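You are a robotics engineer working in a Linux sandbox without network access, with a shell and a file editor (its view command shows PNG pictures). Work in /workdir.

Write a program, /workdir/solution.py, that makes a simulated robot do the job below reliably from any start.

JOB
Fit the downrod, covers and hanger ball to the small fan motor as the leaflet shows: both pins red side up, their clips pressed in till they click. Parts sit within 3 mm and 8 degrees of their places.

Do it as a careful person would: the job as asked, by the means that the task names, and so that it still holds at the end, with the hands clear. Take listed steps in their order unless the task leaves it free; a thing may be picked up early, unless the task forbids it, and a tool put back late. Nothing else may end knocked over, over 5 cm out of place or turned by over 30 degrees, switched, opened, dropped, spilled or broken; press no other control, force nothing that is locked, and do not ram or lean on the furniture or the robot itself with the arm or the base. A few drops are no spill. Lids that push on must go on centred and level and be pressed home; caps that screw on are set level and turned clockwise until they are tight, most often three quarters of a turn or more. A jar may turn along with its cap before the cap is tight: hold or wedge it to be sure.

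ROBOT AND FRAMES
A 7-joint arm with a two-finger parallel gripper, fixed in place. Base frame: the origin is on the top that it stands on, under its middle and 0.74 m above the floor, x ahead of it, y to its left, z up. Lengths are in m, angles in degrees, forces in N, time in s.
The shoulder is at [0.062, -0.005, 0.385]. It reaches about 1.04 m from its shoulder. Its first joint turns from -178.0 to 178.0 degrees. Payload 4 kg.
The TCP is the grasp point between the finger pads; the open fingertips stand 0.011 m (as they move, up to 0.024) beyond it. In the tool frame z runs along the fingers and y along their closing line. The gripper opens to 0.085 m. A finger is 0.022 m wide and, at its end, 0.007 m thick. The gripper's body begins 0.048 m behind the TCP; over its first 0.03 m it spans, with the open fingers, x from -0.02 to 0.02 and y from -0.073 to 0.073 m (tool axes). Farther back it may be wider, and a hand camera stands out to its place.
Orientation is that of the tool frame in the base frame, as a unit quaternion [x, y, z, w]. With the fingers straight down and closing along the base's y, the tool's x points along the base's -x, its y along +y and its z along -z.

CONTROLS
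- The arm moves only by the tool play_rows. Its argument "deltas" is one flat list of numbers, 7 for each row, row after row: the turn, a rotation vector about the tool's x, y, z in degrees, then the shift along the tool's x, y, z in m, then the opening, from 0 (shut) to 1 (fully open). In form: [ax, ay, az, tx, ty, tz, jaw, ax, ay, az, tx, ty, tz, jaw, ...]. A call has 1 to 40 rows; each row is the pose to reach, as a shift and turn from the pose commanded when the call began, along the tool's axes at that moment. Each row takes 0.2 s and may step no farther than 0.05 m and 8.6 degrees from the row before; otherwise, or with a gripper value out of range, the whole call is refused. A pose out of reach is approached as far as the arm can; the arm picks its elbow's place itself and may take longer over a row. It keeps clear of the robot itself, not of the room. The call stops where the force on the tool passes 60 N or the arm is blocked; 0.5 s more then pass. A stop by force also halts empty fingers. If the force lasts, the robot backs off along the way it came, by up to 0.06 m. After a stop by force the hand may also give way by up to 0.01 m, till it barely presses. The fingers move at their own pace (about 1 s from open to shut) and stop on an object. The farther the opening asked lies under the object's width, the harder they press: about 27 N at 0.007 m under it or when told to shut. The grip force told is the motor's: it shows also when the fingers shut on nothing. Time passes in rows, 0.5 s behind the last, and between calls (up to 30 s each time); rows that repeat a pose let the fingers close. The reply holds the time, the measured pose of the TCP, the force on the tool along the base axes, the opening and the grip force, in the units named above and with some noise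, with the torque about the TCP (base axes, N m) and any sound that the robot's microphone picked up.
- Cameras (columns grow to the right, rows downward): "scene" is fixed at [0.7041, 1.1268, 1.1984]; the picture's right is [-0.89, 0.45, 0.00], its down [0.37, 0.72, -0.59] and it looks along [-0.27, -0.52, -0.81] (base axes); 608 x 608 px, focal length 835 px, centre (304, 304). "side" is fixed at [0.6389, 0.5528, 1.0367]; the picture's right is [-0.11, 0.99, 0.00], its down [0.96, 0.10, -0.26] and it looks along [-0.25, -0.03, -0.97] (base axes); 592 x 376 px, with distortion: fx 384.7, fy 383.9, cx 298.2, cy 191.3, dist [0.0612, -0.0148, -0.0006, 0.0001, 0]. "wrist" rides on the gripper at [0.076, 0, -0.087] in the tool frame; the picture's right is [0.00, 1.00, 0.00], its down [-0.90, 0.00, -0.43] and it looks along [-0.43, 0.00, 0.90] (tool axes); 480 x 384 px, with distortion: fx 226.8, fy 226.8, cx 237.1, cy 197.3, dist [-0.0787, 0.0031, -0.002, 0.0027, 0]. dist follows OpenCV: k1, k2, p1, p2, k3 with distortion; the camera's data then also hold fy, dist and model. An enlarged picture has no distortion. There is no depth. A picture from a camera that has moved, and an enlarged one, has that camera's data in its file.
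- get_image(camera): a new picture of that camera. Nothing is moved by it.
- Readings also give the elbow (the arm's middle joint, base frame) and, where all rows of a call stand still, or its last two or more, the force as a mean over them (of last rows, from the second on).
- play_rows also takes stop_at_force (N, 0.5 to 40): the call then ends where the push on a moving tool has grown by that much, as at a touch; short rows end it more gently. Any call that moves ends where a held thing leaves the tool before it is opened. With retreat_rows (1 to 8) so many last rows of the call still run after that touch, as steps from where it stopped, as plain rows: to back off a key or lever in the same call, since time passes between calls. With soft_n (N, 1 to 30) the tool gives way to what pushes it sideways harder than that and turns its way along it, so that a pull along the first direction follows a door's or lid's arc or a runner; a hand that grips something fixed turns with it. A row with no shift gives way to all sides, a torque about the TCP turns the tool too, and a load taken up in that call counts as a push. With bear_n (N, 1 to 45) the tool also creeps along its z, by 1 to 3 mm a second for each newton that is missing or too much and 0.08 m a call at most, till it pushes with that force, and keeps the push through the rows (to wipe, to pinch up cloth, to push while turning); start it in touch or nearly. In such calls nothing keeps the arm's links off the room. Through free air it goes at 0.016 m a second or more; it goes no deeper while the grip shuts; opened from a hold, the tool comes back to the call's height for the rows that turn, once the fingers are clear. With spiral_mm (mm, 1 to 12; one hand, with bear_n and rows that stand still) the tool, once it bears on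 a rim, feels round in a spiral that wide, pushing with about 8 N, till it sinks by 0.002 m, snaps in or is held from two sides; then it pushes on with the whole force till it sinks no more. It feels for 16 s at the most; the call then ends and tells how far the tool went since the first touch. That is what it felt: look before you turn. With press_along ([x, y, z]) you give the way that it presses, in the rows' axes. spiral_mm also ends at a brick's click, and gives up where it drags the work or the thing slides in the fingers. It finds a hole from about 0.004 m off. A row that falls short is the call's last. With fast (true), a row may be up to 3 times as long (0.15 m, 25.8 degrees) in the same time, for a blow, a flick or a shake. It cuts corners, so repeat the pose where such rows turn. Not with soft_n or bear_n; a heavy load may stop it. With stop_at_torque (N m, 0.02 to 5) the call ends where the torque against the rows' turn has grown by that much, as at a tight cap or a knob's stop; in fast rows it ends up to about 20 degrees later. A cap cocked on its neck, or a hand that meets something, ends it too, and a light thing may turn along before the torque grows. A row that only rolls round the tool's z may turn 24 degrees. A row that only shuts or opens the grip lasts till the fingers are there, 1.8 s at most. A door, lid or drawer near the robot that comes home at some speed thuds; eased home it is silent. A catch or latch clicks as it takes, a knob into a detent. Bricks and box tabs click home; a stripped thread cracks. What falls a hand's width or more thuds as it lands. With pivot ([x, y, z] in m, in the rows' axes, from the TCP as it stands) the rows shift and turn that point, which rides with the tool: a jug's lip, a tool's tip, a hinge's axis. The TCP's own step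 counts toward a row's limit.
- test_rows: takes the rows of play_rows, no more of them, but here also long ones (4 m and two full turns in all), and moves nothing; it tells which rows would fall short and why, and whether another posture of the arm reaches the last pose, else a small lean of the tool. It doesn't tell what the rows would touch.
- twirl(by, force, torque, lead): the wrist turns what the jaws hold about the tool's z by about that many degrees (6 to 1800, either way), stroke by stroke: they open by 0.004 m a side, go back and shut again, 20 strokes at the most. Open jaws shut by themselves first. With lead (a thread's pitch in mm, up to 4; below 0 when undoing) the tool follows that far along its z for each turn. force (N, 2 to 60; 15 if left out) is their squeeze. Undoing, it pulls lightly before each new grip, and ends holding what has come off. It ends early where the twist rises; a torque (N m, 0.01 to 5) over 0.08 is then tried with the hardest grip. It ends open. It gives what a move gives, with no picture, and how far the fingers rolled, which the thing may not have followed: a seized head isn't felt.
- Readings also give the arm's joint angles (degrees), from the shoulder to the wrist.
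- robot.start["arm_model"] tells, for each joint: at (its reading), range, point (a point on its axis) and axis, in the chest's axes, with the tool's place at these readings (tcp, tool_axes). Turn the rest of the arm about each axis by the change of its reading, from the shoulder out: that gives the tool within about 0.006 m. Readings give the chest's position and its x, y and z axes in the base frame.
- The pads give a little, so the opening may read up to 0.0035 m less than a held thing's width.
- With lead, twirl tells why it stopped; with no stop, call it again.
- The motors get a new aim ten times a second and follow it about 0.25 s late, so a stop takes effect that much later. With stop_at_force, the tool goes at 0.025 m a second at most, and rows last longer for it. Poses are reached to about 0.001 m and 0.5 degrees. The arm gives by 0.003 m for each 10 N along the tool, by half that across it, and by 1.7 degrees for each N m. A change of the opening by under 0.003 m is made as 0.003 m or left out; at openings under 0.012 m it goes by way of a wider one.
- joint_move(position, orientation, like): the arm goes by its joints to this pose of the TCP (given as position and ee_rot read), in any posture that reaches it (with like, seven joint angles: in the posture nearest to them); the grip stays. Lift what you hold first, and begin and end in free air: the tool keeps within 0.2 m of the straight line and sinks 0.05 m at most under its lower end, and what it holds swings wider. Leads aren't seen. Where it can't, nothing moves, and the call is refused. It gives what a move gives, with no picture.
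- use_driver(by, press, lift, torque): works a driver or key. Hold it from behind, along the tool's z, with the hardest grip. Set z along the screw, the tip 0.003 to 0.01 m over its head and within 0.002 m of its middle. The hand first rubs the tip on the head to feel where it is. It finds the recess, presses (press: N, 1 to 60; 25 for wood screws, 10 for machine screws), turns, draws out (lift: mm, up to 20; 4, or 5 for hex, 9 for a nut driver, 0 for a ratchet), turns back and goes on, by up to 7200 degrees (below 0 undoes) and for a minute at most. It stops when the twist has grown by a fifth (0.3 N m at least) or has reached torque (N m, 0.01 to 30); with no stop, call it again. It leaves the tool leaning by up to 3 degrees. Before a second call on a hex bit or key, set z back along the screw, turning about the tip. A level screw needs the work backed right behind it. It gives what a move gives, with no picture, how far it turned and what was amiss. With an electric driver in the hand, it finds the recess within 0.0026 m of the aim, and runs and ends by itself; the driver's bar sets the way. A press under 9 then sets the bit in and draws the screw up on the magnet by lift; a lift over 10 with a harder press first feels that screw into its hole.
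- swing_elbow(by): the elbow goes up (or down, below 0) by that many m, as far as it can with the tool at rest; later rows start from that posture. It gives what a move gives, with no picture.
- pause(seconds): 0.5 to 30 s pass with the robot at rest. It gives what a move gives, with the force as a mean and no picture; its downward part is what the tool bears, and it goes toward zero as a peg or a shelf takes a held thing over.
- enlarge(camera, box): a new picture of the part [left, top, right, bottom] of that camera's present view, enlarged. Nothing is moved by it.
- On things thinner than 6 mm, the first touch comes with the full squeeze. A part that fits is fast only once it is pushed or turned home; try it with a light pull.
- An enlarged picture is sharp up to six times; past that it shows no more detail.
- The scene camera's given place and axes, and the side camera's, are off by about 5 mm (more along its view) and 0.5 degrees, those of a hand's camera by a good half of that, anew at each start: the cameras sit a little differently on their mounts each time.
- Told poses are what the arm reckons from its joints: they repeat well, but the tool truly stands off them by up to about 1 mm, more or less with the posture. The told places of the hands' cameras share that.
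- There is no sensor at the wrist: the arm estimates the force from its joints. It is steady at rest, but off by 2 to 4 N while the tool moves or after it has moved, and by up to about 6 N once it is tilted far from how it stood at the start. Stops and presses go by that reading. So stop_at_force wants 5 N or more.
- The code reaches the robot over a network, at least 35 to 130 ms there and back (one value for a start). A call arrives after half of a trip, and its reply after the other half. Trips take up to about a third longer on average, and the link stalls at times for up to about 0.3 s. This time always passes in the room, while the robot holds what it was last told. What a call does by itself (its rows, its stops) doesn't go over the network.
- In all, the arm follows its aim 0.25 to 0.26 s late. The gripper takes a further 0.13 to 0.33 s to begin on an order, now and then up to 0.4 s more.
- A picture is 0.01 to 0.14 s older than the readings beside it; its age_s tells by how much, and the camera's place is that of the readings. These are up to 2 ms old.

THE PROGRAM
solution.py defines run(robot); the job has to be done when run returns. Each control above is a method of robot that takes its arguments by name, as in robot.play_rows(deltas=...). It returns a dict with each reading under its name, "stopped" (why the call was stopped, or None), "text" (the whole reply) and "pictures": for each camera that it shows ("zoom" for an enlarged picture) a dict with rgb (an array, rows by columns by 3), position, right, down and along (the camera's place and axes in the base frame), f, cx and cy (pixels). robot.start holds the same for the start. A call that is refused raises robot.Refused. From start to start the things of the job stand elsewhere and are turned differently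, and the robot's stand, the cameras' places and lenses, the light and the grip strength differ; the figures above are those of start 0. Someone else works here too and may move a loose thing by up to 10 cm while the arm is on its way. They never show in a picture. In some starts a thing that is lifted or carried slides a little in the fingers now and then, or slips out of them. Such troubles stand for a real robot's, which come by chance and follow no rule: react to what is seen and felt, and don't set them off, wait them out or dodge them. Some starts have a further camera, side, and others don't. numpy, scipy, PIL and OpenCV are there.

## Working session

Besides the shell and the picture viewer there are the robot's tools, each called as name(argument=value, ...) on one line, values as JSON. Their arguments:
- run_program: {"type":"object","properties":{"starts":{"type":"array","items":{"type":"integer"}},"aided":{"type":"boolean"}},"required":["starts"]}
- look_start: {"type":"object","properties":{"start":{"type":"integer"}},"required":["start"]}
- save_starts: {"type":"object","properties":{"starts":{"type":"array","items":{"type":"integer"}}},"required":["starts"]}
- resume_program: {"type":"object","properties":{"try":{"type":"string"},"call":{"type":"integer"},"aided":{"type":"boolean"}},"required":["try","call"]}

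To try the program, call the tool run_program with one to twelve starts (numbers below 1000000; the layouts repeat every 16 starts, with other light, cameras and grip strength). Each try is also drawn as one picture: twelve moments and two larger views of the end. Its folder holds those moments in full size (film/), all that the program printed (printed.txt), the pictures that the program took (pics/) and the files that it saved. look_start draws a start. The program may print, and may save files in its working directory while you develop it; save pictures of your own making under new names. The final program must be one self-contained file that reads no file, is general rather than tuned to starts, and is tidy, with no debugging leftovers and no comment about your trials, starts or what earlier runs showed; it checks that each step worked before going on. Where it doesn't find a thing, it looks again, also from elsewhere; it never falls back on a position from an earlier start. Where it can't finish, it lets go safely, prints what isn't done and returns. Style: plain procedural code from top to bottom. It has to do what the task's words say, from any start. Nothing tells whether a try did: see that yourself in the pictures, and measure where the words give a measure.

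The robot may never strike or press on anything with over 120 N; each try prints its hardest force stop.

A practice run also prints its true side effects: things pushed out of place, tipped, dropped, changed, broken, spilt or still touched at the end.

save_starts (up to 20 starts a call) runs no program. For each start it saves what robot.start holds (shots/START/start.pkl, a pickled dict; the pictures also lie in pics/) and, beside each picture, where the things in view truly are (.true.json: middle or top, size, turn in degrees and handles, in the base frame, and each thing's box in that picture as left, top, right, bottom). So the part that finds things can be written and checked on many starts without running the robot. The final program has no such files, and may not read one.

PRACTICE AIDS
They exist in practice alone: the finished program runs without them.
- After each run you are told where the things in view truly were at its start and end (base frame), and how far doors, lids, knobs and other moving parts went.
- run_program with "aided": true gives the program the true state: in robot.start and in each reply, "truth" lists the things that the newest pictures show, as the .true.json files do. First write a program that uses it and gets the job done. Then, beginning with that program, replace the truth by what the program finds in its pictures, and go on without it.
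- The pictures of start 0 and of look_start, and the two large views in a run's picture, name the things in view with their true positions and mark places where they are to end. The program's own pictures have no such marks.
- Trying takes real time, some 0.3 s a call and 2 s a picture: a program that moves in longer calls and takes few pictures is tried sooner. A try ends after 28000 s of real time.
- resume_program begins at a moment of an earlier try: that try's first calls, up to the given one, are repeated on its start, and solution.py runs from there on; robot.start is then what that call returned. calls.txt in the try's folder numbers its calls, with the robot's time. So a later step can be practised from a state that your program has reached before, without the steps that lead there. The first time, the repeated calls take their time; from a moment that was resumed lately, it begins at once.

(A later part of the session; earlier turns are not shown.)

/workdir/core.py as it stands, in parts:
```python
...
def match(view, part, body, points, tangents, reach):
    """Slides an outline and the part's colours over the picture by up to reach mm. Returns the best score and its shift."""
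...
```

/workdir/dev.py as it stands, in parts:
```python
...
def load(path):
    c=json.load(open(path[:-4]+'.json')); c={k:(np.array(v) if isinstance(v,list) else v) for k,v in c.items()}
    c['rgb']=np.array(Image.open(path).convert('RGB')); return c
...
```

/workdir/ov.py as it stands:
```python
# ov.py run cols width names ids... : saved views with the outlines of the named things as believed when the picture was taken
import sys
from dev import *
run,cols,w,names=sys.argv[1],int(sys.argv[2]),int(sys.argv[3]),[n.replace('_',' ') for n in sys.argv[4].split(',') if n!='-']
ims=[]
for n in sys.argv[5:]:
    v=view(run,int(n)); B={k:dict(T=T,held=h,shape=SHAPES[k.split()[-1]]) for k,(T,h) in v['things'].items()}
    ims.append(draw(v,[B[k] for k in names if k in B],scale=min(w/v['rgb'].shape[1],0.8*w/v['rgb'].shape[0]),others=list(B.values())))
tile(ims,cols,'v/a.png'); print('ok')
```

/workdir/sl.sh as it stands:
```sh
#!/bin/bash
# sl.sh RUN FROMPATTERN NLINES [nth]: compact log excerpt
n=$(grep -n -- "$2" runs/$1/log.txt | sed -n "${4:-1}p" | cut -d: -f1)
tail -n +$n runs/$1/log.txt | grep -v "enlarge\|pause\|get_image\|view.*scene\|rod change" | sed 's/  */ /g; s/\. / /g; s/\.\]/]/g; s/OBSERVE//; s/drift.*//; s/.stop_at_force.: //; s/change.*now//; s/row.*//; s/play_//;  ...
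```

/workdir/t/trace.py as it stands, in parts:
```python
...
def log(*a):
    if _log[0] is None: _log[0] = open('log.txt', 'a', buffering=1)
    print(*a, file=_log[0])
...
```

```bash
cd /workdir; sed -n 100,250p src/g_find.py
```

```text
            if len(probes):
                matches.setdefault(colour, []).append(sample(colour_maps(view)[colour], project(view, probes)[None]).mean())
    return float(np.mean([np.mean(values) for values in matches.values()] or [1.0]))


def redness(views, pin):
    """How red the place of a pin's red face is, in the view that shows it best, if only as a sliver."""
    probes = np.array([circle(2, z, 4)[:, :3] + 5.5 * X for z in (6.8, 7.2, 7.6)])
    facing = [view for view in views if unit(carry(inverse(placed(pin, view)), eye_pose(view)[:3, 3]))[2] > 0.03]
    return max((sample(colour_maps(view)["red"], project(view, carry(placed(pin, view), probes))).mean(axis=1).max()
                for view in facing), default=0.0)


def likeliest(views, name, guesses, resting=False):
    """Fits the most promising of these guesses at a part. Returns the best one's agreement, its likeness and itself.

    The likeness goes by the colours and, for a part that rests on the floor, by whether it touches that."""
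    part, others, rated = kind(name), bystanders(name), []

    def promise(body):
        outlines = [(view, *outline(view, body, others)) for view in views]
        return sum(match(view, part, body, points[::2], tangents[::2], 4)[0] for view, points, tangents in outlines if len(points) > 24)

    for body in sorted(guesses, key=promise, reverse=True)[:5]:
        quality, fitted = best_fit(views, [body], [body], others, (0, 5), enough=0.9)
        body["T"] = fitted[0][1]
        flipped = dict(body, T=body["T"] @ turn(X, 180))
        if part == "pin" and redness(views, flipped) > max(0.3, redness(views, body)):
            body = flipped
        afloat = np.clip(abs(floor_distance(part, body["T"])) - 2, 0, 4) if resting else 0
        rated.append((quality, (0.4 + 0.6 * tint(views, part, body, others)) * (1 - 0.06 * afloat), body))
    return max(rated, key=lambda rating: rating[0] * rating[1])


# ---------------------------------------------------------------- finding the parts

def attitudes(part, fallen):
    """For each way that a part may rest, its poses turned about the vertical."""
    found = []
    for rest in rests(part)[:None if fallen else 1]:
        upright, large = abs(rest[2, 2]) > 0.999, SHAPES[part]["bound"][1] > 50
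        step = 360 if upright and part not in ("ball", "clip") else 5 if large else 12
        rolls = (0, 90, 180, 270) if part == "pin" and rest[2, 2] > 0.9 else (0,)
        found.append([turn(Z, yaw) @ rest @ turn(X, roll) for yaw in range(0, 180 if upright and part != "clip" else 360, step) for roll in rolls])
    return found


def scan(view, part, spots, poses, reach):
    """Slides the part in each pose over the picture, up to reach mm from each spot. Returns pairs of score and pose."""
    shape, eye, found = SHAPES[part], eye_pose(view)[:3, 3], []
    for spot, pose in product(spots, poses):
        body = dict(T=shift(spot) @ pose, shape=shape, held=False)
        points, tangents = edges_from(shape, carry(inverse(body["T"]), eye))
        chosen = np.linspace(0, len(points) - 1, 130).astype(int)
        chosen = chosen[~hidden(carry(body["T"], points[chosen]), eye, shape, body["T"])]
        score, jump = match(view, part, body, points[chosen], tangents[chosen], reach)
        middle = carry(body["T"], shape["bound"][0])
        found.append((score, shift(on_plane(view, project(view, middle) + jump, middle[2]) - middle) @ body["T"]))
    return found


def best_first(found, least):
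    return [T for score, T in sorted(found, key=lambda pair: -pair[0]) if score > least]


def sweep(view, part, fallen):
    """Scans all of the board and the table round it that the view shows. Returns poses, the likeliest first."""
    found = []
    for poses in attitudes(part, fallen):
        pitch = np.clip(2600 / carry(poses[0], SHAPES[part]["skin"])[:, 2].max(), 25, 130)
        spots = carry(kit(), [(x + pitch / 2, y + pitch / 2, BOARD_TOP) for x in np.arange(-450, 450, pitch)
                              for y in np.arange(-225, 165, pitch)])
        found += scan(view, part, spots[in_picture(view, project(view, spots), -pitch / 3)], poses, 0.6 * pitch)
    return best_first(found, 0.25)


def variants(part, T, eye):
    """Guesses at a part that is seen at about T: turned about its axis and, at the board's edge, tilted."""
    shape = SHAPES[part]
    middle = carry(T, shape["bound"][0])
    edge = np.abs(carry(inverse(kit()), middle)[:2] - SHAPES["board"]["bound"][0][:2]) - [360, 160]
    astride = bool(abs(edge.max()) < shape["bound"][1])
    if part == "pin":
        tilts = [turn(np.cross(Z, T[:3, 0]), tilt) for tilt in (0, -6, -12, 9, 17, 24)]
        spins = [turn(X, roll) for roll in (0, 90, 180, 270)]
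    else:
        tilts = [turn(kit()[:3, 1 - np.argmax(edge)], tilt) for tilt in (0, 12, -12)]
        spins = [turn(Z, spin) for spin in (range(0, 180, 15) if part in ("rod", "ball") else (0,))]
    guesses = []
    for (tilt, on_table), spin in product([(tilts[0], True)] * astride + [(tilt, False) for tilt in tilts[:9 if astride else 1]], spins):
        pose = turned_about(T @ spin, middle, tilt)
        for _ in range(4):
            gap = carry(pose, shape["skin"])[:, 2].min() if on_table else floor_distance(part, pose)
            pose = shift((middle - eye) * gap / (eye[2] - middle[2])) @ pose
        guesses.append(doubt_resting(dict(T=pose, shape=shape, held=False), [3, 3, 2, *[5 if astride else 2] * 2, 8]))
    return guesses


def recognise(name, T, fallen=None):
    """Looks closely for a part at T or, if told whether it may have fallen, in any pose there. Returns whether it is found."""
    part, shape = kind(name), SHAPES[kind(name)]
    middle = carry(T, shape["bound"][0])
    views = both_cameras(middle, frame_size(shape) + 15)
    guesses = [doubt_resting(dict(T=T, shape=shape, held=False), [3, 3, 2, 2, 2, 8])]
    if fallen is not None:
        poses = [pose for poses in attitudes(part, fallen) for pose in poses]
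        rough = best_first(scan(views[0], part, [[*middle[:2], BOARD_TOP]], poses, 20), 0.15)[:4]
        guesses = [guess for pose in rough for guess in variants(part, pose, eye_pose(views[0])[:3, 3])]
    if not guesses:
        return False
    quality, likeness, body = likeliest(views, name, guesses, resting=fallen is not None)
    if part == "pin":   # the gleam along its shank passes for an edge
        nudged = [turned_about(body["T"], body["T"][:3, 3], turn(Z, yaw)) for yaw in np.linspace(-7, 7, 5)]
        quality, likeness, body = likeliest(views, name, [doubt_resting(dict(body, T=T), [2, 2, 2, 3, 3, 4]) for T in nudged], True)
    alike = max(quality * likeness, quality - 0.3) > (0.78 if part == "clip" else 0.6)
    in_view = sum(len(outline(view, body, bystanders(name))[0]) for view in views) > 0.5 * len(shape["lines"])
    if found := alike and in_view and is_vacant(name, body["T"]):
        things[name] = dict(body, quality=quality)
    return found


def look_for(name, view, poses, fallen):
    """Looks at the part's holder and then at the first few different places of these poses. Returns whether it is found."""
    if any(recognise(name, T) for T in holder_poses(name)):
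        return True
    tried = []
    for T in poses():
        middle = carry(T, SHAPES[kind(name)]["bound"][0])
        new = len(tried) < 4 and all(np.linalg.norm(middle - other) > 20 for other in tried)
        if new and is_vacant(name, T) and len(in_sight(view, middle[None], bystanders(name))):
            tried.append(middle)
            if recognise(name, T, fallen):
                return True
    return False


def search(names, near=()):
    """Looks down on the table from one place after another, first over the given points, till the parts are found."""
    missing, fallen = list(names), len(near) > 0
    lookouts = [carry(inverse(kit()), point)[:2] for point in near]
    for x, y in lookouts + [(230, -50), (-230, -50), (0, -130), (330, -150), (-330, -150), (150, 60), (-150, 60)]:
        with suppress(Trouble):
            over(x, y)
            view = mosaic()
            swept = cache(lambda part: sweep(view, part, fallen))
            missing = [name for name in missing if not look_for(name, view, lambda: swept(kind(name)), fallen)]
        if not missing:
            return
    raise Impasse("not found: " + ", ".join(missing))
```

```bash
cd /workdir; sed -n 110,275p src/e_plan.py
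```

```text
        ways += [grip(hand_turn(a, lean), (0, 0, 33), 0, 5, 32, 50, 150, True) for a in around for lean in across]
    elif part == "cover":
        ways = [grip(hand_turn(a, lean), (0, 0, 74.5), -4, 8, 36, 56, abs(lean + 42)) for a in around for lean in (-42, -50)]
        ways += [grip(hand_turn(a, lean), (0, 0, 75), 0, 5, 36, 56, 150, True) for a in around for lean in across]
    elif part == "ring":
        ways = [grip(hand_turn(a, lean), (0, 0, 2), -10.5, 0.5, 58, 76, abs(lean + 44)) for a in around for lean in (-44, -52)]
    elif part == "canopy":
        ways = [grip(turn(Z, a) @ turn(Y, 16) @ hand_turn(side, lean), carry(turn(Z, a), (56.5, 0, 45)), 0, 7, 3.8, 20, abs(lean))
                for a in around for side in (90, 270) for lean in (0, -15)]
    elif part == "clip":
        ways = clip_grips()
    else:
        ways = pin_grips()
    ways += [dict(way, opening=way["width"] + 6, cost=way["cost"] + 250, tight=True) for way in ways if part != "clip"]
    return sorted(ways, key=lambda way: way["cost"])


def floor_distance(part, T):
    """How far a part at T is off the board and the table; below zero, how deep it is in them."""
    points = carry(inverse(kit()) @ T, SHAPES[part]["skin"])
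    return float(min(SHAPES["board"]["distance"](points).min(), points[:, 2].min()))


def hand_room(T, width, without):
    return clearance(carry(T, hand_shape(width)["skin"]), without)


def points_down(T):
    return T[2, 2] < -0.45


def above(T, height, way):
    """The tool's pose from which it comes down on T in the plane of its pads; under an overhang, at last along its fingers."""
    along = min(height, 45) if way.get("ducks") else 0
    return shift((height - along) * unit(Z - T[2, 1] * T[:3, 1])) @ T @ shift(0, 0, -along)


def awkwardness(T):
    """How strained the arm's easiest posture is; much more near a pose to which no way was found before."""
    strains = [abs(q[2]) + 0.15 * abs(q[4]) + 0.15 * abs(q[6]) + 2 * max(0, 25 - q[3]) + np.abs(beyond_range(q, 15)).sum()
               for q in postures(T, rig["joints"])]
    return min(strains, default=np.inf) + 300 * sum(sum(apart(T, pose)) < 20 for pose in rig["barred"])


def cost_of_taking(name, way, pose, margin=0.0):
    """How awkward it is for the open hand to come down on the part at this pose; infinite if it can't."""
    T = pose @ way["T"]
    if not (points_down(T) and in_reach(T, 6 + 3 * margin) and in_reach(above(T, 45, way), 6 + 3 * margin)):
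        return np.inf
    gap, margin = floor_distance(kind(name), pose), margin - 0.6 * way["tight"]
    T = shift(0, 0, -gap * (abs(gap) < 2.5)) @ T   # a part that seems all but to touch the floor does
    clear = (min(hand_room(T, w, [name]) for w in (way["width"], way["opening"])) > 1.0 + margin
             and hand_room(T, way["opening"], [name, "board", "table"]) > 2.5 + margin
             and all(hand_room(above(T, h, way), way["opening"], [name]) > 4 + 3 * min(margin, 0) for h in range(15, 200, 18)))
    return way["cost"] + max(awkwardness(T), awkwardness(above(T, 45, way))) if clear else np.inf


def cheapest(options, cost, tries):
    """The first few options whose cost is finite, as pairs of cost and option, the cheapest first."""
    rated = ((c, option) for option in options if np.isfinite(c := cost(option)))
    return sorted(islice(rated, tries), key=lambda pair: pair[0])


def cost_of_fitting(name, way, goal, known):
    """How awkward it is to bring the part through the goal's poses with this grip; infinite if it can't be done."""
    tools, slack = [pose @ way["T"] for pose in goal["poses"]], way.get("slack", 0.0)
    key = tuple(np.round(tools[0].ravel(), 2))
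    if key not in known:
        clear = not way["makeshift"] and all(points_down(T) and in_reach(T, 6 - 3 * slack) for T in tools)
        clear = clear and all(hand_room(T, way["width"], [name]) > 0.6 - slack for T in tools)
        clear = clear and hand_room(tools[0], way["width"] + 3.5, [name]) > -0.7 - slack
        known[key] = max(awkwardness(T) for T in tools) if clear else np.inf
    return goal["cost"] + known[key]


def is_vacant(name, T):
    """Whether nothing else is known to be where this part would be."""
    column = carry(T, SHAPES[kind(name)]["bound"][0]) + np.outer(range(-8, 9, 4), Z)
    return clearance(column, [name, "board", "table", "holders"]) > 2


def holder_poses(name):
    """The poses that the part would have in the kit's holders for it, as far as these are empty."""
    poses = dict(rod=[shift(*ROD_HOLDER, BOARD_TOP) @ turn(Z, 25)],
                 clip=[shift(*block, 13.7) @ shift(-CLIP_FOOT) for block in CLIP_BLOCKS])
    return [kit() @ T for T in poses.get(kind(name), []) if is_vacant(name, kit() @ T)]


def safety(point):
    """How far a point is from where a dropped part would do harm: the table's edge, the motor's rim or a waiting clip."""
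    x, y, _ = carry(inverse(kit()), point)
    clips = [np.linalg.norm((thing["T"][:3, 3] - point)[:2]) for name, thing in things.items()
             if kind(name) == "clip" and not thing["held"]]
    return min(y - TABLE_EDGE, np.hypot(x, y) - 75, 1.5 * min(clips, default=np.inf) + 20, 115)


def free_spots(name):
    """Open places on the board, in easy reach, the roomiest first."""
    spots = []
    for x, y in product(range(-320, 321, 20), range(-140, 81, 20)):
        spot = carry(kit(), [x, y, BOARD_TOP])
        room = clearance(spot[None] + [0, 0, 12], [name, "board", "table"])
        far = np.linalg.norm((spot - rig["arm"]["points"][0])[:2]) / rig["arm"]["span"]
        if room > things[name]["shape"]["bound"][1] + 8:
            way_there = np.linalg.norm(spot - pose_of(name)[:3, 3])
            spots.append((min(room, safety(spot) - 20) - 300 * max(0, abs(far - 0.72) - 0.1) - 0.05 * way_there, spot))
    apart_spots = []
    for _, spot in sorted(spots, key=lambda pair: -pair[0]):
        if all(np.linalg.norm(spot - other) > 55 for other in apart_spots):
            apart_spots.append(spot)
    return apart_spots


def places(name, rest):
    """For each spot, the poses in which the part may be laid down so. An upright rod or clip goes into its holder."""
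    if kind(name) == "clip" and rest[2, 2] > 0.999:
        return [[T, turned_about(T, carry(T, CLIP_FOOT), turn(Z, 180))] for T in holder_poses(name)]
    spots = [T[:3, 3] for T in holder_poses(name) if rest[2, 2] > 0.999] + free_spots(name)[:8]
    return [[shift(spot) @ turn(Z, yaw) @ rest for yaw in range(0, 360, 20)] for spot in spots]


def clears_floor(part, rest, way):
    T = rest @ way["T"]
    return points_down(T) and (part == "clip" or carry(T, hand_shape(way["opening"])["skin"])[:, 2].min() > 0.4)


def plan_taking(name, goals, relay=True, more_ways=()):
    """A grip and the goal that it leads to; or, failing that, a grip and a place to lay the part down first.

    A held part keeps its grip. Returns None if there is no plan."""
    part, pose, known = kind(name), pose_of(name), {}
    ways = sorted([*grips(part), *more_ways], key=lambda way: way["cost"])

    def best_goal(way):
        return min(((cost_of_fitting(name, way, goal, known), goal) for goal in goals), key=lambda pair: pair[0])

    def taking(at, rest, tries):
        """The grips that can take the part at a pose and then fit it or, given a rest, lay it down so."""
        in_hand = at is pose and things[name]["held"]

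        def cost(way):
            if not points_down(at @ way["T"]) or rest is not None and not clears_floor(part, rest, way):
                return np.inf
            onward = best_goal(way)[0] if rest is None else 0.0
            return onward if in_hand or np.isinf(onward) else onward + cost_of_taking(name, way, at)
        return cheapest([present_grip(name)] if in_hand else ways, cost, tries)

    for _, way in taking(pose, None, 24):
        return way, best_goal(way)[1], None
    if not relay or not any(np.isfinite(best_goal(way)[0]) for way in ways):
        return None
    upright, *fallen = rests(part)[:1 if part in ("rod", "clip") else 2]
    steps = [(upright, None), (grounded(part, pose), upright)]
    for rest, next_rest in steps + [step for T in fallen for step in ((T, upright), (grounded(part, pose), T))]:
        firsts = taking(pose, rest, 40)
        for poses in places(name, rest) if firsts else []:
            plans = []
            for place in poses:
                for cost, (first, way) in cheapest(firsts, lambda f: cost_of_taking(name, f[1], place, -0.8), 1):
                    plans += [(first + cost + onward, way, place) for onward, _ in taking(place, next_rest, 1)]
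            if plans:
                _, way, place = min(plans, key=lambda plan: plan[0])
                return way, None, place
    return None
```

```bash
cd /workdir; ./sl.sh 033_start238 "PLAN ring" 50; V=$(grep -A75 "PLAN ring" runs/033_start238/log.txt | grep -o "view [0-9]* wrist" | cut -d' ' -f2); echo $V; python3 -m t.tpin 033_start238 ring $V
```

```text
PLAN ring cpu 7 ('[-1.5 5.6 23.2] [-75 -44 -180]', 'w 58 cost 0', 'direct short 0 roll 0')
>> pick ring
 #329  t 499.6 [-8 0.7 219.6] [-15.9 -42.3 179.9] F [0.3 0.5 -0.7] w 76.4 
 #330  t 502.9 [-7.9 1.4 340.3] [-15.9 -42.3 179.9] F [-1.3 -0.2 -0.8] w 76.4 
 #331 joint t 508.3 [-207 -172.8 340] [-74.7 -44.2 179.8] F [0.4 -0.4 -1.7] w 76.4 [-38 10 31 131 -26 -3 18]
 #332  t 511.1 [-207.3 -173.3 76.4] [-74.7 -44.2 179.8] F [0.8 -2.2 0.7] w 76.4 
 v144 ok ['ring'] [] 0.94 [[0.94, 0.65], [0.95, 0.61]]  ring  [-206.3 -178.9 9.3] [-59.9 0 -0.1] 
 #336  {8} t 515.7 [-208.1 -173.2 47.2] [-75.2 -44 -179.6] F [-1 -1.2 0.6] w 76.4 
 v146 ok ['ring'] [] 0.94 [[0.92, 0.65], [0.96, 0.64]]  ring  [-206.3 -178.5 9.2] [-59.9 0 -0] 
 #340  {8} t 520.3 [-207.4 -174.5 32.7] [-74.7 -43.8 179.7] F [0 -0.5 0.3] w 76.4 
 #341  t 522.4 [-208.1 -173.8 32] [-74.7 -43.7 179.8] F [0.4 -0.9 0.5] w 57.6 
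>> lift ring
 #342  {20} t 524.2 [-207.7 -173.5 46.5] [-74.7 -43.7 179.8] F [-0.1 -0.9 -2] w 57.6 
 #343  t 526.2 [-208 -173.8 77.8] [-74.7 -43.7 179.8] F [-0 0.8 -1.6] w 57.6 
 #344  {10} t 530.8 [-139.1 -116.3 76.9] [-74.7 -43.7 179.8] F [-0.7 -1 0.2] w 57.6 
 v148 ok ['ring'] [] 0.88 [[0.85, 0.65], [0.91, 0.59]]  ring  [-137.4 -120.8 55] [-59.9 -0 -0.2] 
>> bring_in ring
 #348  t 536.8 [-134 -120.4 182.7] [-75.1 -43.8 179.9] F [-0.5 -0.8 -0.7] w 50.1 STOP 
TROUBLE the ring slipped out of the fingers
>> recover ring
 #349  t 539.2 [-134.2 -120.3 232.5] [-74.9 -43.8 179.8] F [-1 -1.2 -2] w 50.1 
>> search
 #350 joint t 544.9 [-159.6 -82.3 353.8] [-58.7 -10.3 180] F [1.4 -0.1 -0] w 50.1 [-59 12 -1 104 0 54 0]
 v150 v151LIKELIEST ring of 1 q 0.59 colour 0.96 [-129.2 -132.8 9.6] [0.1 -0.1 1.9] cpu 1
RECOGNISE ring False True [-128.4 -132.7 9] [0.1 0 -0] cpu 1
 #358 joint t 551.4 [184.5 -25.1 353.2] [-28.4 -10.2 -179.9] F [0.2 -0.8 0.9] w 50.1 [-30 41 -2 56 1 72 -1]
 v153 #364 joint t 557.6 [-251.9 -3 353.8] [-65.2 -10.2 -179.9] F [2.3 -1.5 -0.3] w 50.1 [-61 -3 5 121 0 52 0]
 v154 v155LIKELIEST ring of 1 q 0.47 colour 0.90 [-129.4 -131.3 13.8] [0.1 1.7 1.6] cpu 1
RECOGNISE ring False True [-126.7 -134.7 9] [0.1 0 -0] cpu 1
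 v157RECOGNISE ring False True [-205.6 41.2 9] [0.1 0 -0] cpu 0
 #374 joint t 563.8 [-35.3 -91.8 353.6] [-47.2 -9.9 -180] F [-0.3 -0.9 0.9] w 50.1 [-48 23 -1 88 0 59 0]
 v159 v160LIKELIEST ring of 1 q 0.50 colour 0.92 [-131.9 -132.5 9.1] [0.1 3.5 -0.2] cpu 0
RECOGNISE ring False True [-131.6 -132.5 9] [0.1 0 -0] cpu 1
 #382 joint t 569.7 [234.8 -91.5 359.1] [-31.5 -19.8 180] F [-0.6 -0.2 -0.2] w 50.1 [-32 46 -1 49 1 65 -1]
 v162 #388 joint t 575.7 [-336.2 -98.2 354.2] [-83.3 -10.4 -180] F [1.8 -1.6 0] w 50.1 [-82 6 2 111 0 52 0]
144 146 148 150 151 153 154 155 157
144 wrist [([-207.0, -178.9, 14.0], -4.9, 0), ([-205.1, -112.9, 34.0], 0.1, 2), ([-21.2, 2.3, 117.0], -6.9, 0)]
146 wrist [([-207.0, -178.9, 14.0], -4.9, 0), ([-205.1, -112.9, 34.0], 0.1, 2), ([-21.2, 2.3, 117.0], -6.9, 0)]
148 wrist [([-138.1, -121.8, 60.0], -4.9, 0), ([-205.1, -112.9, 34.0], 0.1, 2), ([-21.2, 2.3, 117.0], -6.9, 0)]
150 wrist [([-131.1, -131.8, 23.0], 1.1, 19), ([-205.1, -112.9, 34.0], 0.1, 2), ([-21.2, 2.3, 117.0], -6.9, 0)]
151 wrist [([-131.1, -131.8, 23.0], 1.1, 19), ([-205.1, -112.9, 34.0], 0.1, 2), ([-21.2, 2.3, 117.0], -6.9, 0)]
153 wrist [([-131.1, -131.8, 23.0], 1.1, 19), ([-205.1, -112.9, 34.0], 0.1, 2), ([-21.2, 2.3, 117.0], -6.9, 0)]
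154 wrist [([-131.1, -131.8, 23.0], 1.1, 19), ([-205.1, -112.9, 34.0], 0.1, 2), ([-21.2, 2.3, 117.0], -6.9, 0)]
155 wrist [([-131.1, -131.8, 23.0], 1.1, 19), ([-205.1, -112.9, 34.0], 0.1, 2), ([-21.2, 2.3, 117.0], -6.9, 0)]
157 wrist [([-131.1, -131.8, 23.0], 1.1, 19), ([-205.1, -112.9, 34.0], 0.1, 2), ([-21.2, 2.3, 117.0], -6.9, 0)]
```

```bash
cd /workdir; rm -f v/a.png; python3 ov.py 033_start238 2 600 holders 151 152 && echo done; cat t/slips.py; python3 -m t.slips 2>&1 | tail -60
```

```text
ok
done
import re,sys,glob,numpy as np
def V(x,k=0): return np.array(re.findall(r'\[([^\]]*)\]',x)[k].split(),float)
for f in sorted(glob.glob('runs/0[123]*_start*/log.txt')):
    run=f.split('/')[1]
    if int(run[:3])<17: continue
    L=open(f).read().split('\n')
    for i,l in enumerate(L):
        if l.startswith('TROUBLE') and 'slipped' in l:
            if any('INJECT drop' in x for x in L[max(0,i-8):i]): continue
            C=[x for x in L[:i] if x.startswith(' #') and ' t ' in x]
            j=max(k for k in range(i) if L[k].startswith('>> pick'))
            lifts=[k for k in range(j,i) if L[k].startswith('>> lift')]
            t0=float([x for x in L[:lifts[0] if lifts else i] if x.startswith(' #') and ' t ' in x][-1].split(' t ')[1].split()[0])
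            a,b=C[-2],C[-1]
            ph=[x for x in L[:i] if x.startswith('>>')][-1][3:].split()[0]
            after=[x for x in L[i:] if x.startswith('DONE') or 'not found' in x or 'no way' in x][:1]
            rec=[k for k in range(i,len(L)) if L[k].startswith('RECOGNISE '+' '.join(l.split()[2:-5])+' True')][:1]
            land=V([x for x in L[:rec[0]] if x.startswith('LIKELIEST')][-1]).round() if rec else None
            print(run[:3],run[9:],' '.join(l.split()[2:-5]),ph,b.split()[1],'dt %.1f..%.1f'%(float(a.split(' t ')[1].split()[0])-t0,float(b.split(' t ')[1].split()[0])-t0),V(a.split(' t ')[1]).round().astype(int),V(b.split(' t ')[1]).round().astype(int),'->',land,after[0][:22] if after else '')
017 130 upper clip lift play_ dt 0.0..3.0 [-203 -109   69] [-208 -108  124] -> [-198. -118.   16.] DONE upper clip [0.  0
017 132 upper pin lay_down play_ dt 4.2..6.7 [314  96  82] [314  96 159] -> [271. 151.   7.] TROUBLE there is no wa
017 137 lower pin lift pause dt 3.0..4.1 [-105 -213   74] [-105 -213   74] -> [ -93. -195.   12.] DONE lower pin [0.5 0.
017 137 lower pin lift play_ dt 0.0..3.1 [ -58 -180   38] [ -57 -180   82] -> [ -33. -206.   10.] DONE lower pin [0.5 0.
019 169 lower pin lift play_ dt 1.9..3.6 [-104 -213   44] [-104 -213   70] -> [-107. -201.    9.] DONE lower pin [0.5 0.
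019 169 cover lift play_ dt 1.8..4.1 [ 332 -104  112] [ 333 -104  143] -> [ 345. -121.    8.] DONE cover [-0.1  0.2 
025 181 canopy bring_in play_ dt 4.8..9.3 [-165   24  116] [-166   23  334] -> [-195.   38.   32.] DONE canopy [0.5 0.6 0
025 181 upper pin lift play_ dt 1.8..2.4 [ 160 -192   52] [ 160 -192   57] -> [ 172. -203.    8.] DONE upper pin [0.5 0.
025 182 ball lift play_ dt 1.8..4.0 [274  55  77] [274  55 108] -> [277.  55.  10.] DONE ball [0.2 1.4 0.6
025 183 lower pin slide_home play_ dt -3.1..0.0 [ 40   4 124] [ 42   3 125] -> [ 35. 102.   8.] 
025 183 lower pin lay_down play_ dt 30.4..35.6 [ 107 -124   82] [ 110 -122   65] -> [  92. -131.   16.] 
026 190 canopy bring_in play_ dt 5.2..9.4 [-145   42  116] [-144   42  310] -> [-184.   37.   30.] DONE canopy [0.5 0.8 0
026 191 upper pin lay_down joint dt 7.9..10.8 [ 250 -183  189] [ 127 -150  168] -> [143. -81.  15.]   REFUSED joint_move i
027 204 lower pin lay_down joint dt 7.2..10.4 [209 129 160] [161  41 160] -> [119.  22.  16.]   REFUSED joint_move i
027 204 lower pin lay_down play_ dt 5.1..9.4 [290 -63  78] [286 -47 159] -> [255. -65.  16.]   REFUSED joint_move i
027 204 lower pin lift play_ dt 1.8..2.9 [146 -72  51] [145 -72  65] -> [135. -85.  16.]   REFUSED joint_move i
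027 204 upper pin lift play_ dt 1.7..2.9 [ -37 -155   53] [ -37 -155   68] -> [ -43. -154.   15.] TROUBLE not found: upp
027 204 upper pin lay_down play_ dt 4.9..10.8 [ -61 -161   81] [ -61 -161  250] -> None TROUBLE not found: upp
027 208 canopy bring_in play_ dt 5.7..9.0 [-147   47  116] [-147   47  194] -> [-205.   62.   10.] DONE canopy [0.5 0.4 0
027 208 canopy lift pause dt 4.0..5.1 [-146   46  116] [-147   46  116] -> [-196.   58.    9.] DONE canopy [0.5 0.4 0
027 210 canopy bring_in play_ dt 4.9..9.7 [-179  125  116] [-180  126  189] -> [-220.   88.    9.] DONE canopy [0.4 1.  0
029 213 upper pin lay_down joint dt 18.1..20.5 [  85 -181  396] [  71 -171  399] -> [ 132. -149.   17.] DONE upper pin [0.1 1.
029 214 ball lift pause dt 3.8..5.0 [275  55 108] [276  54 108] -> [277.  56.   9.] DONE ball [-0.3  0.3  
029 217 rod lift play_ dt 1.8..3.7 [175  64 171] [175  64 203] -> [176.  65.   9.] DONE rod [0.  0.5 0.3]
029 217 lower pin bring_in play_ dt 5.1..9.0 [-103 -212   73] [-103 -212  157] -> None TROUBLE not found: low
029 220 lower pin bring_in play_ dt 4.9..8.4 [148 -60  83] [148 -60 203] -> [103. -26.  17.]   REFUSED joint_move i
029 223 lower pin lift play_ dt 1.8..3.2 [ 130 -103   51] [ 130 -103   73] -> [ 116. -115.   16.]   REFUSED joint_move i
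029 223 lower pin lift play_ dt 1.7..3.2 [ 132 -104   52] [ 132 -104   72] -> [ 113. -102.   16.]   REFUSED joint_move i
030 175 upper pin lay_down play_ dt 127.1..129.8 [ 104 -153  340] [ 104 -154   94] -> [ 109. -131.   14.]   REFUSED joint_move i
030 191 ring bring_in play_ dt 18.8..20.3 [  -3 -142  442] [  30 -123  446] -> [  79. -144.    9.] DONE ring [-0.   0.4  
030 222 rod lift play_ dt 1.9..3.8 [176  65 172] [176  65 200] -> [174.  66.   9.] DONE rod [-0.2  0.3  0
030 222 lower pin bring_in play_ dt 5.3..9.3 [ 111 -135   83] [  96 -124  243] -> [ 107. -126.   16.] DONE lower pin [-0.2  
030 222 upper pin lay_down play_ dt 11.4..16.7 [  52 -141  130] [  97 -164  143] -> [ 162. -141.   16.]   REFUSED joint_move i
030 224 ring bring_in play_ dt 5.1..14.4 [-268 -102   78] [-268 -101  246] -> [-261. -103.    9.]   REFUSED joint_move i
030 224 ring bring_in play_ dt 5.2..14.8 [-266 -103   79] [-266 -103  340] -> [-263. -103.    9.]   REFUSED joint_move i
030 225 rod bring_in joint dt 8.1..9.7 [175  66 340] [110  28 344] -> [132.  37.  11.] DONE rod [-0.2  0.4  0
030 226 lower pin lift play_ dt 0.0..1.6 [332  73  38] [333  73  51] -> [335.  57.  13.] DONE lower pin [0.2 0.
031 218 lower pin bring_in play_ dt 15.0..17.2 [ 133 -131  340] [116 -82 326] -> [166.   7.  16.]   REFUSED joint_move i
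031 218 lower pin bring_in play_ dt 5.1..8.5 [ -95 -127   83] [ -95 -128  150] -> [ -69. -137.   18.]   REFUSED joint_move i
031 218 lower pin bring_in play_ dt 5.2..8.8 [ -86 -131   83] [ -86 -132  206] -> [-117. -119.   16.]   REFUSED joint_move i
031 218 lower pin lift play_ dt 1.7..4.0 [-103 -154   51] [-103 -154   82] -> [-111. -141.   17.]   REFUSED joint_move i
031 218 lower pin lay_down play_ dt 23.0..24.3 [-320 -118  280] [-319 -119  203] -> [-289. -120.   18.] DONE lower pin [-0.4  
031 225 ball bring_in joint dt 10.0..12.2 [255  60 369] [210  30 385] -> [218.  30.   9.] DONE ball [-0.3  0.3  
031 225 upper pin bring_in joint dt 10.4..12.1 [ -10 -148  340] [  -8 -146  340] -> [ -66. -160.   15.]   REFUSED joint_move i
032 228 upper pin lift play_ dt 1.8..3.9 [317  98  54] [317  99  86] -> [292. 118.  14.]   REFUSED joint_move i
032 229 upper pin roll_upright play_ dt -8.4..0.0 [ 37   1 242] [ 37   4 234] -> None 
032 229 upper pin roll_upright play_ dt -10.2..0.0 [ 38  -3 242] [ 38   1 238] -> None 
032 232 upper pin lay_down play_ dt 19.6..21.0 [  70 -160  250] [  71 -160  136] -> None TROUBLE not found: upp
033 237 cover lift play_ dt 1.8..4.3 [ 308 -112  112] [ 308 -111  143] -> [ 325. -113.    8.] DONE cover [-0.2  0.2 
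033 238 lower pin bring_in play_ dt 5.1..8.8 [ 111 -135   83] [  99 -126  220] -> [ 115. -140.   15.] DONE lower pin [0.1 1.
033 238 ring bring_in play_ dt 9.6..14.4 [-139 -116   78] [-134 -120  183] -> None TROUBLE not found: rin
033 239 lower pin bring_in play_ dt 4.8..8.3 [ 130 -103   81] [ 124 -100  195] -> [196. -78.  18.] DONE lower pin [0.6 0.
033 239 lower pin bring_in joint dt 10.5..12.3 [-322 -146  340] [-269 -160  344] -> [-269.  -75.   18.] DONE lower pin [0.6 0.
033 241 lower pin lay_down play_ dt 10.6..14.6 [ 110 -110   82] [  68 -150   83] -> [  74. -147.   14.] DONE lower pin [-0.3  
033 242 canopy lift play_ dt 1.8..3.9 [-179  124   85] [-179  124  116] -> [-225.   80.    9.] DONE canopy [0.6 0.4 0
033 244 lower pin lift play_ dt 3.7..7.5 [  74 -158   83] [118 -95  82] -> [ 119. -116.   16.] DONE lower pin [1.  0.
033 247 canopy bring_in play_ dt 4.8..12.0 [-312  -89  115] [-312  -89  216] -> [-335.  -52.    8.] DONE canopy [0.5 0.6 0
```

View /workdir/v/a.png

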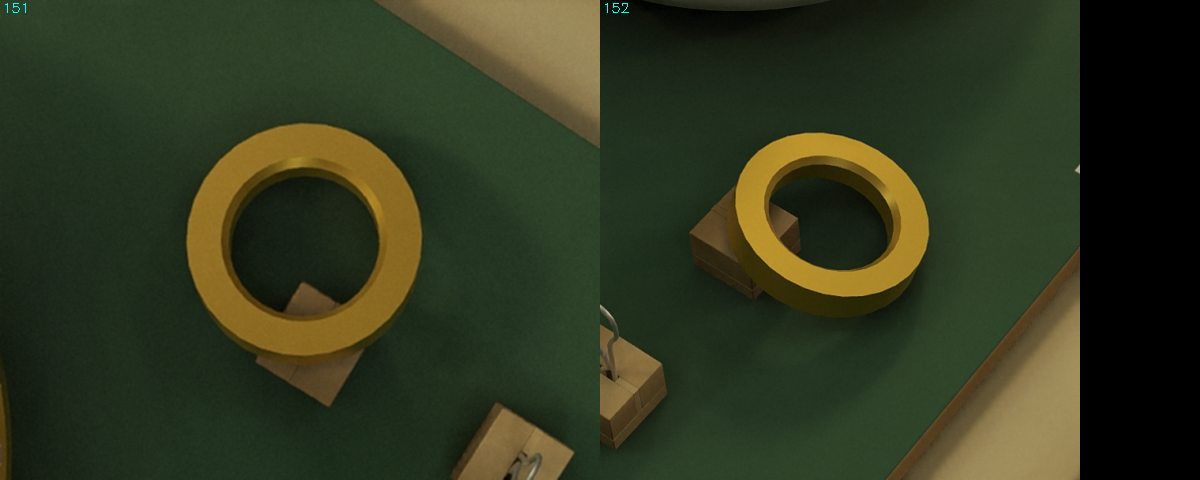

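```bash
cd /workdir; ./sl.sh 033_start243 "DONE lower clip" 2;  ./sl.sh 033_start243 ">> bring_in cover" 36; V=$(grep -A70 ">> bring_in cover" runs/033_start243/log.txt | grep -o "view [0-9]* wrist" | cut -d' ' -f2); for w in pin cover downrod; do python3 -m t.tpin 033_start243 $w $V | cut -c1-110; done; cat t/lowroll.py
```

```text
DONE lower clip [-0 0.5 1] [-20.9 0.3 96.8] [0.2 -0.6 -0.7]
==== checkpoint lower clip call 297
>> bring_in cover
 #317  t 434.5 [289 -96.2 400.1] [-30.3 -42 -179.6] F [2.9 -3.7 -0.5] w 36.0 
 #318 joint t 439.7 [-3.6 6.6 400.1] [-60.5 -41.8 -179.9] F [1.3 -1.9 0] w 36.0 [44 4 0 120 53 46 -94]
 #319  t 440.9 [-3.9 7 354.7] [-60.5 -41.8 -179.9] F [0.9 -1.8 2] w 36.0 
 v137 ok ['motor'] [] 0.82 [[0.74, 0.22], [0.86, 0.8]]  motor  [-0.8 -0.8 -0] [-1.4 0 0] 
 v139 ok ['cover', 'rod'] ['motor'] 0.86 [[0.86, 0.58], [0.87, 1.0]]  cover  [-1.4 0.6 267.1] [-0.5 0.3 -0] misfit [185.4 1.4 0.4]
 #325  {8} t 444.6 [-2.4 7.4 338.1] [-61.2 -42.4 -179.7] F [2.1 -2 3.9] w 36.0 
 v141 ok ['cover', 'rod'] ['motor'] 0.87 [[0.88, 0.58], [0.87, 0.99]]  cover  [0.4 1.6 249.6] [-1 0.1 -0.3] misfit [167.8 0.9 0.6]
 #329  {8} t 447.7 [-3.4 8.2 332.5] [-60.8 -42.9 179.7] F [1.1 -2.5 4.7] w 36.0 
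 v143 ok ['cover', 'rod'] ['motor'] 0.89 [[0.89, 0.57], [0.89, 1.0]]  cover  [0 0.4 244.9] [-1.1 0.2 -1] misfit [163.1 0.4 0.6]
 #333  {8} t 454.4 [-2.6 6.7 282] [-60.8 -42.4 179.7] F [0.4 -3.8 1.3] w 36.0 
>> slide_home cover
 #334  {7.0} t 463.0 [-3.1 6 222.8] [-60.8 -42.4 179.7] F [3.6 -1.3 3.1] w 36.0 
 #335  {7.0} t 470.8 [-3.4 5.8 170.1] [-60.9 -42.4 179.9] F [0.2 -4.6 4.1] w 36.0 
 v145 ok ['cover', 'rod'] ['motor'] 0.81 [[0.86, 0.09], [0.8, 0.89]]  cover  [-0.4 -1.2 82.2] [-1.1 0.4 -0.4] misfit [0.5 0.3 0.2]
 v147LIKELIEST cover of 36 q 0.84 colour 0.98 [0 0.2 -0.3] [0 -0 0.1] cpu 2
SLID? cover False
>> let_go cover
 #341  t 476.9 [-3.4 5.8 169.2] [-60.9 -42.4 179.9] F [1.3 -4.2 3] w 56.0 
 #342  t 479.3 [-3.3 6.5 219.1] [-61 -42.4 -180] F [1.6 -1.3 -0.3] w 56.0 
 v149 ok ['cover', 'rod'] ['motor'] 0.87 [[0.89, 0.33], [0.86, 1.0]]  cover  [-0.1 -0.7 81.8] [-1.1 0.2 -0.1] misfit [0.1 0.7 0.6]
DONE cover [0.1 0.7 0.6] [-0.1 -0.7 81.8] [-1.1 0.2 -0.1]
==== checkpoint cover call 345
137 wrist [([63.1, -198.4, 4.9], 2.0, 6), ([0.3, 0.4, 106.9], -0.0, 1)]
139 wrist [([63.1, -198.4, 4.9], 2.0, 6), ([0.3, 0.4, 106.9], -0.0, 1)]
141 wrist [([63.1, -198.4, 4.9], 2.0, 6), ([0.3, 0.4, 106.9], -0.0, 1)]
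143 wrist [([63.1, -198.4, 4.9], 2.0, 6), ([0.3, 0.4, 106.9], -0.0, 1)]
145 wrist [([63.1, -198.4, 4.9], 2.0, 6), ([0.3, 0.4, 106.9], -0.0, 8)]
147 wrist [([63.1, -198.4, 4.9], 2.0, 6), ([0.3, 0.4, 106.9], -0.0, 8)]
149 wrist [([63.1, -198.4, 4.9], 2.0, 6), ([0.3, 0.4, 106.9], -0.0, 8)]
137 wrist [([0.3, 0.4, 310.9], 122.0, 0)]
139 wrist [([0.3, 0.4, 310.9], 122.0, 0)]
141 wrist [([1.7, 0.4, 293.9], 122.0, 0)]
143 wrist [([1.0, 1.1, 288.9], 122.0, 1)]
145 wrist [([0.3, -1.0, 125.9], 122.0, 0)]
147 wrist [([0.3, -1.0, 125.9], 122.0, 0)]
149 wrist [([0.3, -1.0, 125.9], 122.0, 0)]
137 wrist [([1.0, -0.3, 166.9], -0.0, 0), ([-34.8, 263.4, 132.9], -3.0, 0)]
139 wrist [([1.0, -0.3, 166.9], -0.0, 0), ([-34.8, 263.4, 132.9], -3.0, 0)]
141 wrist [([1.0, -0.3, 166.9], -0.0, 0), ([-34.8, 263.4, 132.9], -3.0, 0)]
143 wrist [([1.0, -0.3, 166.9], -0.0, 0), ([-34.8, 263.4, 132.9], -3.0, 0)]
145 wrist [([1.0, -0.3, 166.9], -0.0, 0), ([-34.8, 263.4, 132.9], -3.0, 0)]
147 wrist [([1.0, -0.3, 166.9], -0.0, 0), ([-34.8, 263.4, 132.9], -3.0, 0)]
149 wrist [([1.0, -0.3, 166.9], -0.0, 0), ([-34.8, 263.4, 132.9], -3.0, 0)]
# the true tilt of the lower pin through an aided run, from the truth stored with the views
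import pickle,sys,glob,re,numpy as np
for run in sys.argv[1:]:
    phase={}; cur=''
    for l in open(f'runs/{run}/log.txt'):
        if l.startswith('>>') or l.startswith('DONE'): cur=l.strip()[:28]
        m=re.match(r'\s+view (\d+)',l)
        if m: phase[int(m[1])]=cur
    last=None; out=[]
    for n in sorted(phase):
        tr=pickle.load(open(f'runs/{run}/view{n:03d}.pkl','rb'))['truth'] or []
        for t in tr:
            if t['name']=='cross pin' and abs(t['centre'][2]-.107)<.002:
                if last is None or abs(t['tilt']-last)>=2: out.append('v%d[%s]:%d'%(n,phase[n],t['tilt'])); last=t['tilt']
    print(run,*out[-14:],sep='\n   ' if len(sys.argv)<4 else ' ')
```

```bash
cd /workdir; cat > t/lowroll2.py <<'EOF'
# changes of the lower pin's true tilt after its clip is done
import pickle,sys,glob,re,numpy as np
for b in sys.argv[1:]:
  for d in sorted(glob.glob(f'runs/{b}_start*')):
    phase={}; cur=''; on=False
    for l in open(d+'/log.txt'):
        if l.startswith('DONE lower clip'): on=True
        if l.startswith('>>'): cur=l[3:].strip()[:22]
        m=re.match(r'\s+view (\d+) wrist',l)
        if m and on: phase[int(m[1])]=cur
    last=None; out=[]; cov=''
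    for n in sorted(phase):
        try: dd=pickle.load(open(f'{d}/view{n:03d}.pkl','rb'))
        except: continue
        tr=dd['truth'] or []
        for t in tr:
            if t['name']=='cross pin' and abs(t['centre'][2]-.107)<.003:
                if last is None or abs(t['tilt']-last)>=2: out.append('[%s]%d'%(phase[n] if last is not None else '',t['tilt'])); last=t['tilt']
        if phase[n]=='let_go cover' and not cov:
            c=[t['centre'] for t in tr if 'cover' in t['name']]; p=[t['centre'] for t in tr if t['name']=='cross pin' and abs(t['centre'][2]-.107)<.003]
            if c and p: cov=np.round(1000*(np.array(c[0])-p[0])[:2]@dd['things']['board'][0][:2,:2],1)
    if cov is not '': print(d[5:].replace('_start',' '),'cover off',cov,*out)
EOF
python3 -m t.lowroll2 026 027 030 033 2>/dev/null
```

```text
026 188 cover off [0. 0.] []7 [let_go upper pin]5 [press_down upper clip ]7
026 189 cover off [0.7 0.7] []0 [slide_home upper pin]6 [slide_home upper pin]8 [slide_home upper pin]14 [let_go upper pin]16 [let_go upper clip]18
026 190 cover off [0. 0.] []0
026 191 cover off [-0. -1.] []0 [slide_home upper pin]2 [slide_home upper pin]0 [slide_home upper pin]2 [slide_home upper pin]5 [let_go upper pin]7 [let_go upper clip]2
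026 192 cover off [1. 1.] []1 [slide_home ball]7 [slide_home upper pin]9 [slide_home upper pin]7 [slide_home upper pin]9 [let_go upper pin]6
```

```bash
cd /workdir; sed -i "s/if c and p: cov=np.round(1000\*(np.array(c\[0\])-p\[0\])\[:2\]@dd\['things'\]\['board'\]\[0\]\[:2,:2\],1)/if c and p: cov=str(np.round(1000*(np.array(c[0])-p[0])[:2]@dd['things']['board'][0][:2,:2],1))/; s/if cov is not ''/if cov/" t/lowroll2.py; python3 -m t.lowroll2 026 027 030 033 2>&1 | sed 's/slide_home/sl/g; s/upper/u/g; s/let_go/lg/g; s/cover off//' | cut -c1-260
```

```text
026 188  [0. 0.] []7 [lg u pin]5 [press_down u clip ]7
026 189  [0.7 0.7] []0 [sl u pin]6 [sl u pin]8 [sl u pin]14 [lg u pin]16 [lg u clip]18
026 190  [0. 0.] []0
026 191  [-0. -1.] []0 [sl u pin]2 [sl u pin]0 [sl u pin]2 [sl u pin]5 [lg u pin]7 [lg u clip]2
026 192  [1. 1.] []1 [sl ball]7 [sl u pin]9 [sl u pin]7 [sl u pin]9 [lg u pin]6
026 193  [ 1. -1.] []0
026 194  [-1.  0.] []0 [sl u pin]2 [lg u pin]0
026 195  [0.7 0.7] []1 [press_down u clip ]3
026 196  [ 1.4 -0. ] []1 [sl u pin]3 [sl u pin]7 [lg u pin]9
026 197  [ 0.7 -0.7] []1
026 198  [ 0.  -1.4] []4 [sl canopy]6 [sl u pin]3 [sl u pin]6 [sl u pin]0 [lg u clip]3
027 202  [ 0.7 -0.7] []0 [sl u pin]2 [sl u pin]0 [roll_upright u pin]9 [roll_upright u pin]13
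027 203  [0. 0.] []0
027 204  [-2.1  0.7] []1
027 205  [-1.4 -0. ] []0 [recover u clip]8 [roll_upright u pin]0 [roll_upright u pin]2 [roll_upright u pin]4 [sl u pin]8 [lg u pin]11 [recover u clip]15 [sl u pin]21 [lg u pin]18 [press_down u clip ]26
027 206  [ 0. -1.] []1
027 207  [ 0. -1.] []1 [lg u pin]7 [press_down u clip ]5 [inspect_clip u cli]2 [sl u pin]0
027 208  [0. 0.] []0 [bring_in ring]18 [sl u pin]20 [sl u pin]18 [lg u pin]20 [recover u clip]29 [roll_upright u pin]33 [pick u clip]35 [press_down u clip ]32 [inspect_clip u cli]34 [lg u pin]37 [recover u clip]42
027 210  [-3.  0.] []1 [recover u clip]4 [roll_upright u pin]1 [inspect_clip u cli]6 [recover u clip]2 [roll_upright u pin]13 [roll_upright u pin]15 [press_down u clip ]27
027 211  [1.4 0. ] []0 [recover u clip]2 [roll_upright u pin]8 [roll_upright u pin]6 [lg u pin]4 [roll_upright u pin]1 [roll_upright u pin]11 [roll_upright u pin]14
030 175  [ 1. -1.] []1 [sl u pin]3 [sl u pin]5 [sl u pin]7 [sl u pin]15 [sl u pin]13
030 191  [ 1. -0.] []1
030 199  [ 1. -1.] []0
030 224  [-1. -1.] []0 [roll_upright u pin]2
030 225  [ 0. -2.] []0 [inspect_clip u cli]2 [sl u pin]0
030 226  [ 0. -1.] []0 [inspect_clip u cli]2 [roll_upright u pin]6
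030 227  [ 1.4 -0. ] []1 [inspect_clip u cli]3 [inspect_clip u cli]12 [inspect_clip u cli]17 [inspect_clip u cli]12 [inspect_clip u cli]14 [roll_upright u pin]12
033 236  [0.7 0.7] []0 [press_down u clip ]2 [press_down u clip ]5 [press_down u clip ]9 [press_down u clip ]11
033 237  [ 0.7 -0.7] []0 [sl u pin]2 [sl u pin]4 [sl u pin]2 [sl u pin]0 [sl u pin]2
033 238  [ 0. -1.] []0
033 239  [ 1. -1.] []0
033 240  [0. 0.] []0 [sl u pin]3 [lg u pin]1 [press_down u clip ]4 [inspect_clip u cli]2
033 241  [-0.  1.] []0
033 242  [-1. -1.] []2 [sl ball]4 [sl u pin]2 [sl u pin]0 [lg u pin]3 [press_down u clip ]1
033 243  [-0.  -1.4] []1 [sl cover]8 [sl u pin]11 [press_down u clip ]17 [inspect_clip u cli]19
033 244  [1.4 0. ] []0 [sl u pin]2 [sl u pin]0
033 245  [1.4 0. ] []1 [sl ring]3 [sl u pin]1 [lg u pin]3 [press_down u clip ]1
033 246  [ 0.7 -0.7] []0 [sl u pin]2 [sl u pin]0
033 247  [ 1. -0.] []0 [sl u pin]2 [lg u pin]0
```

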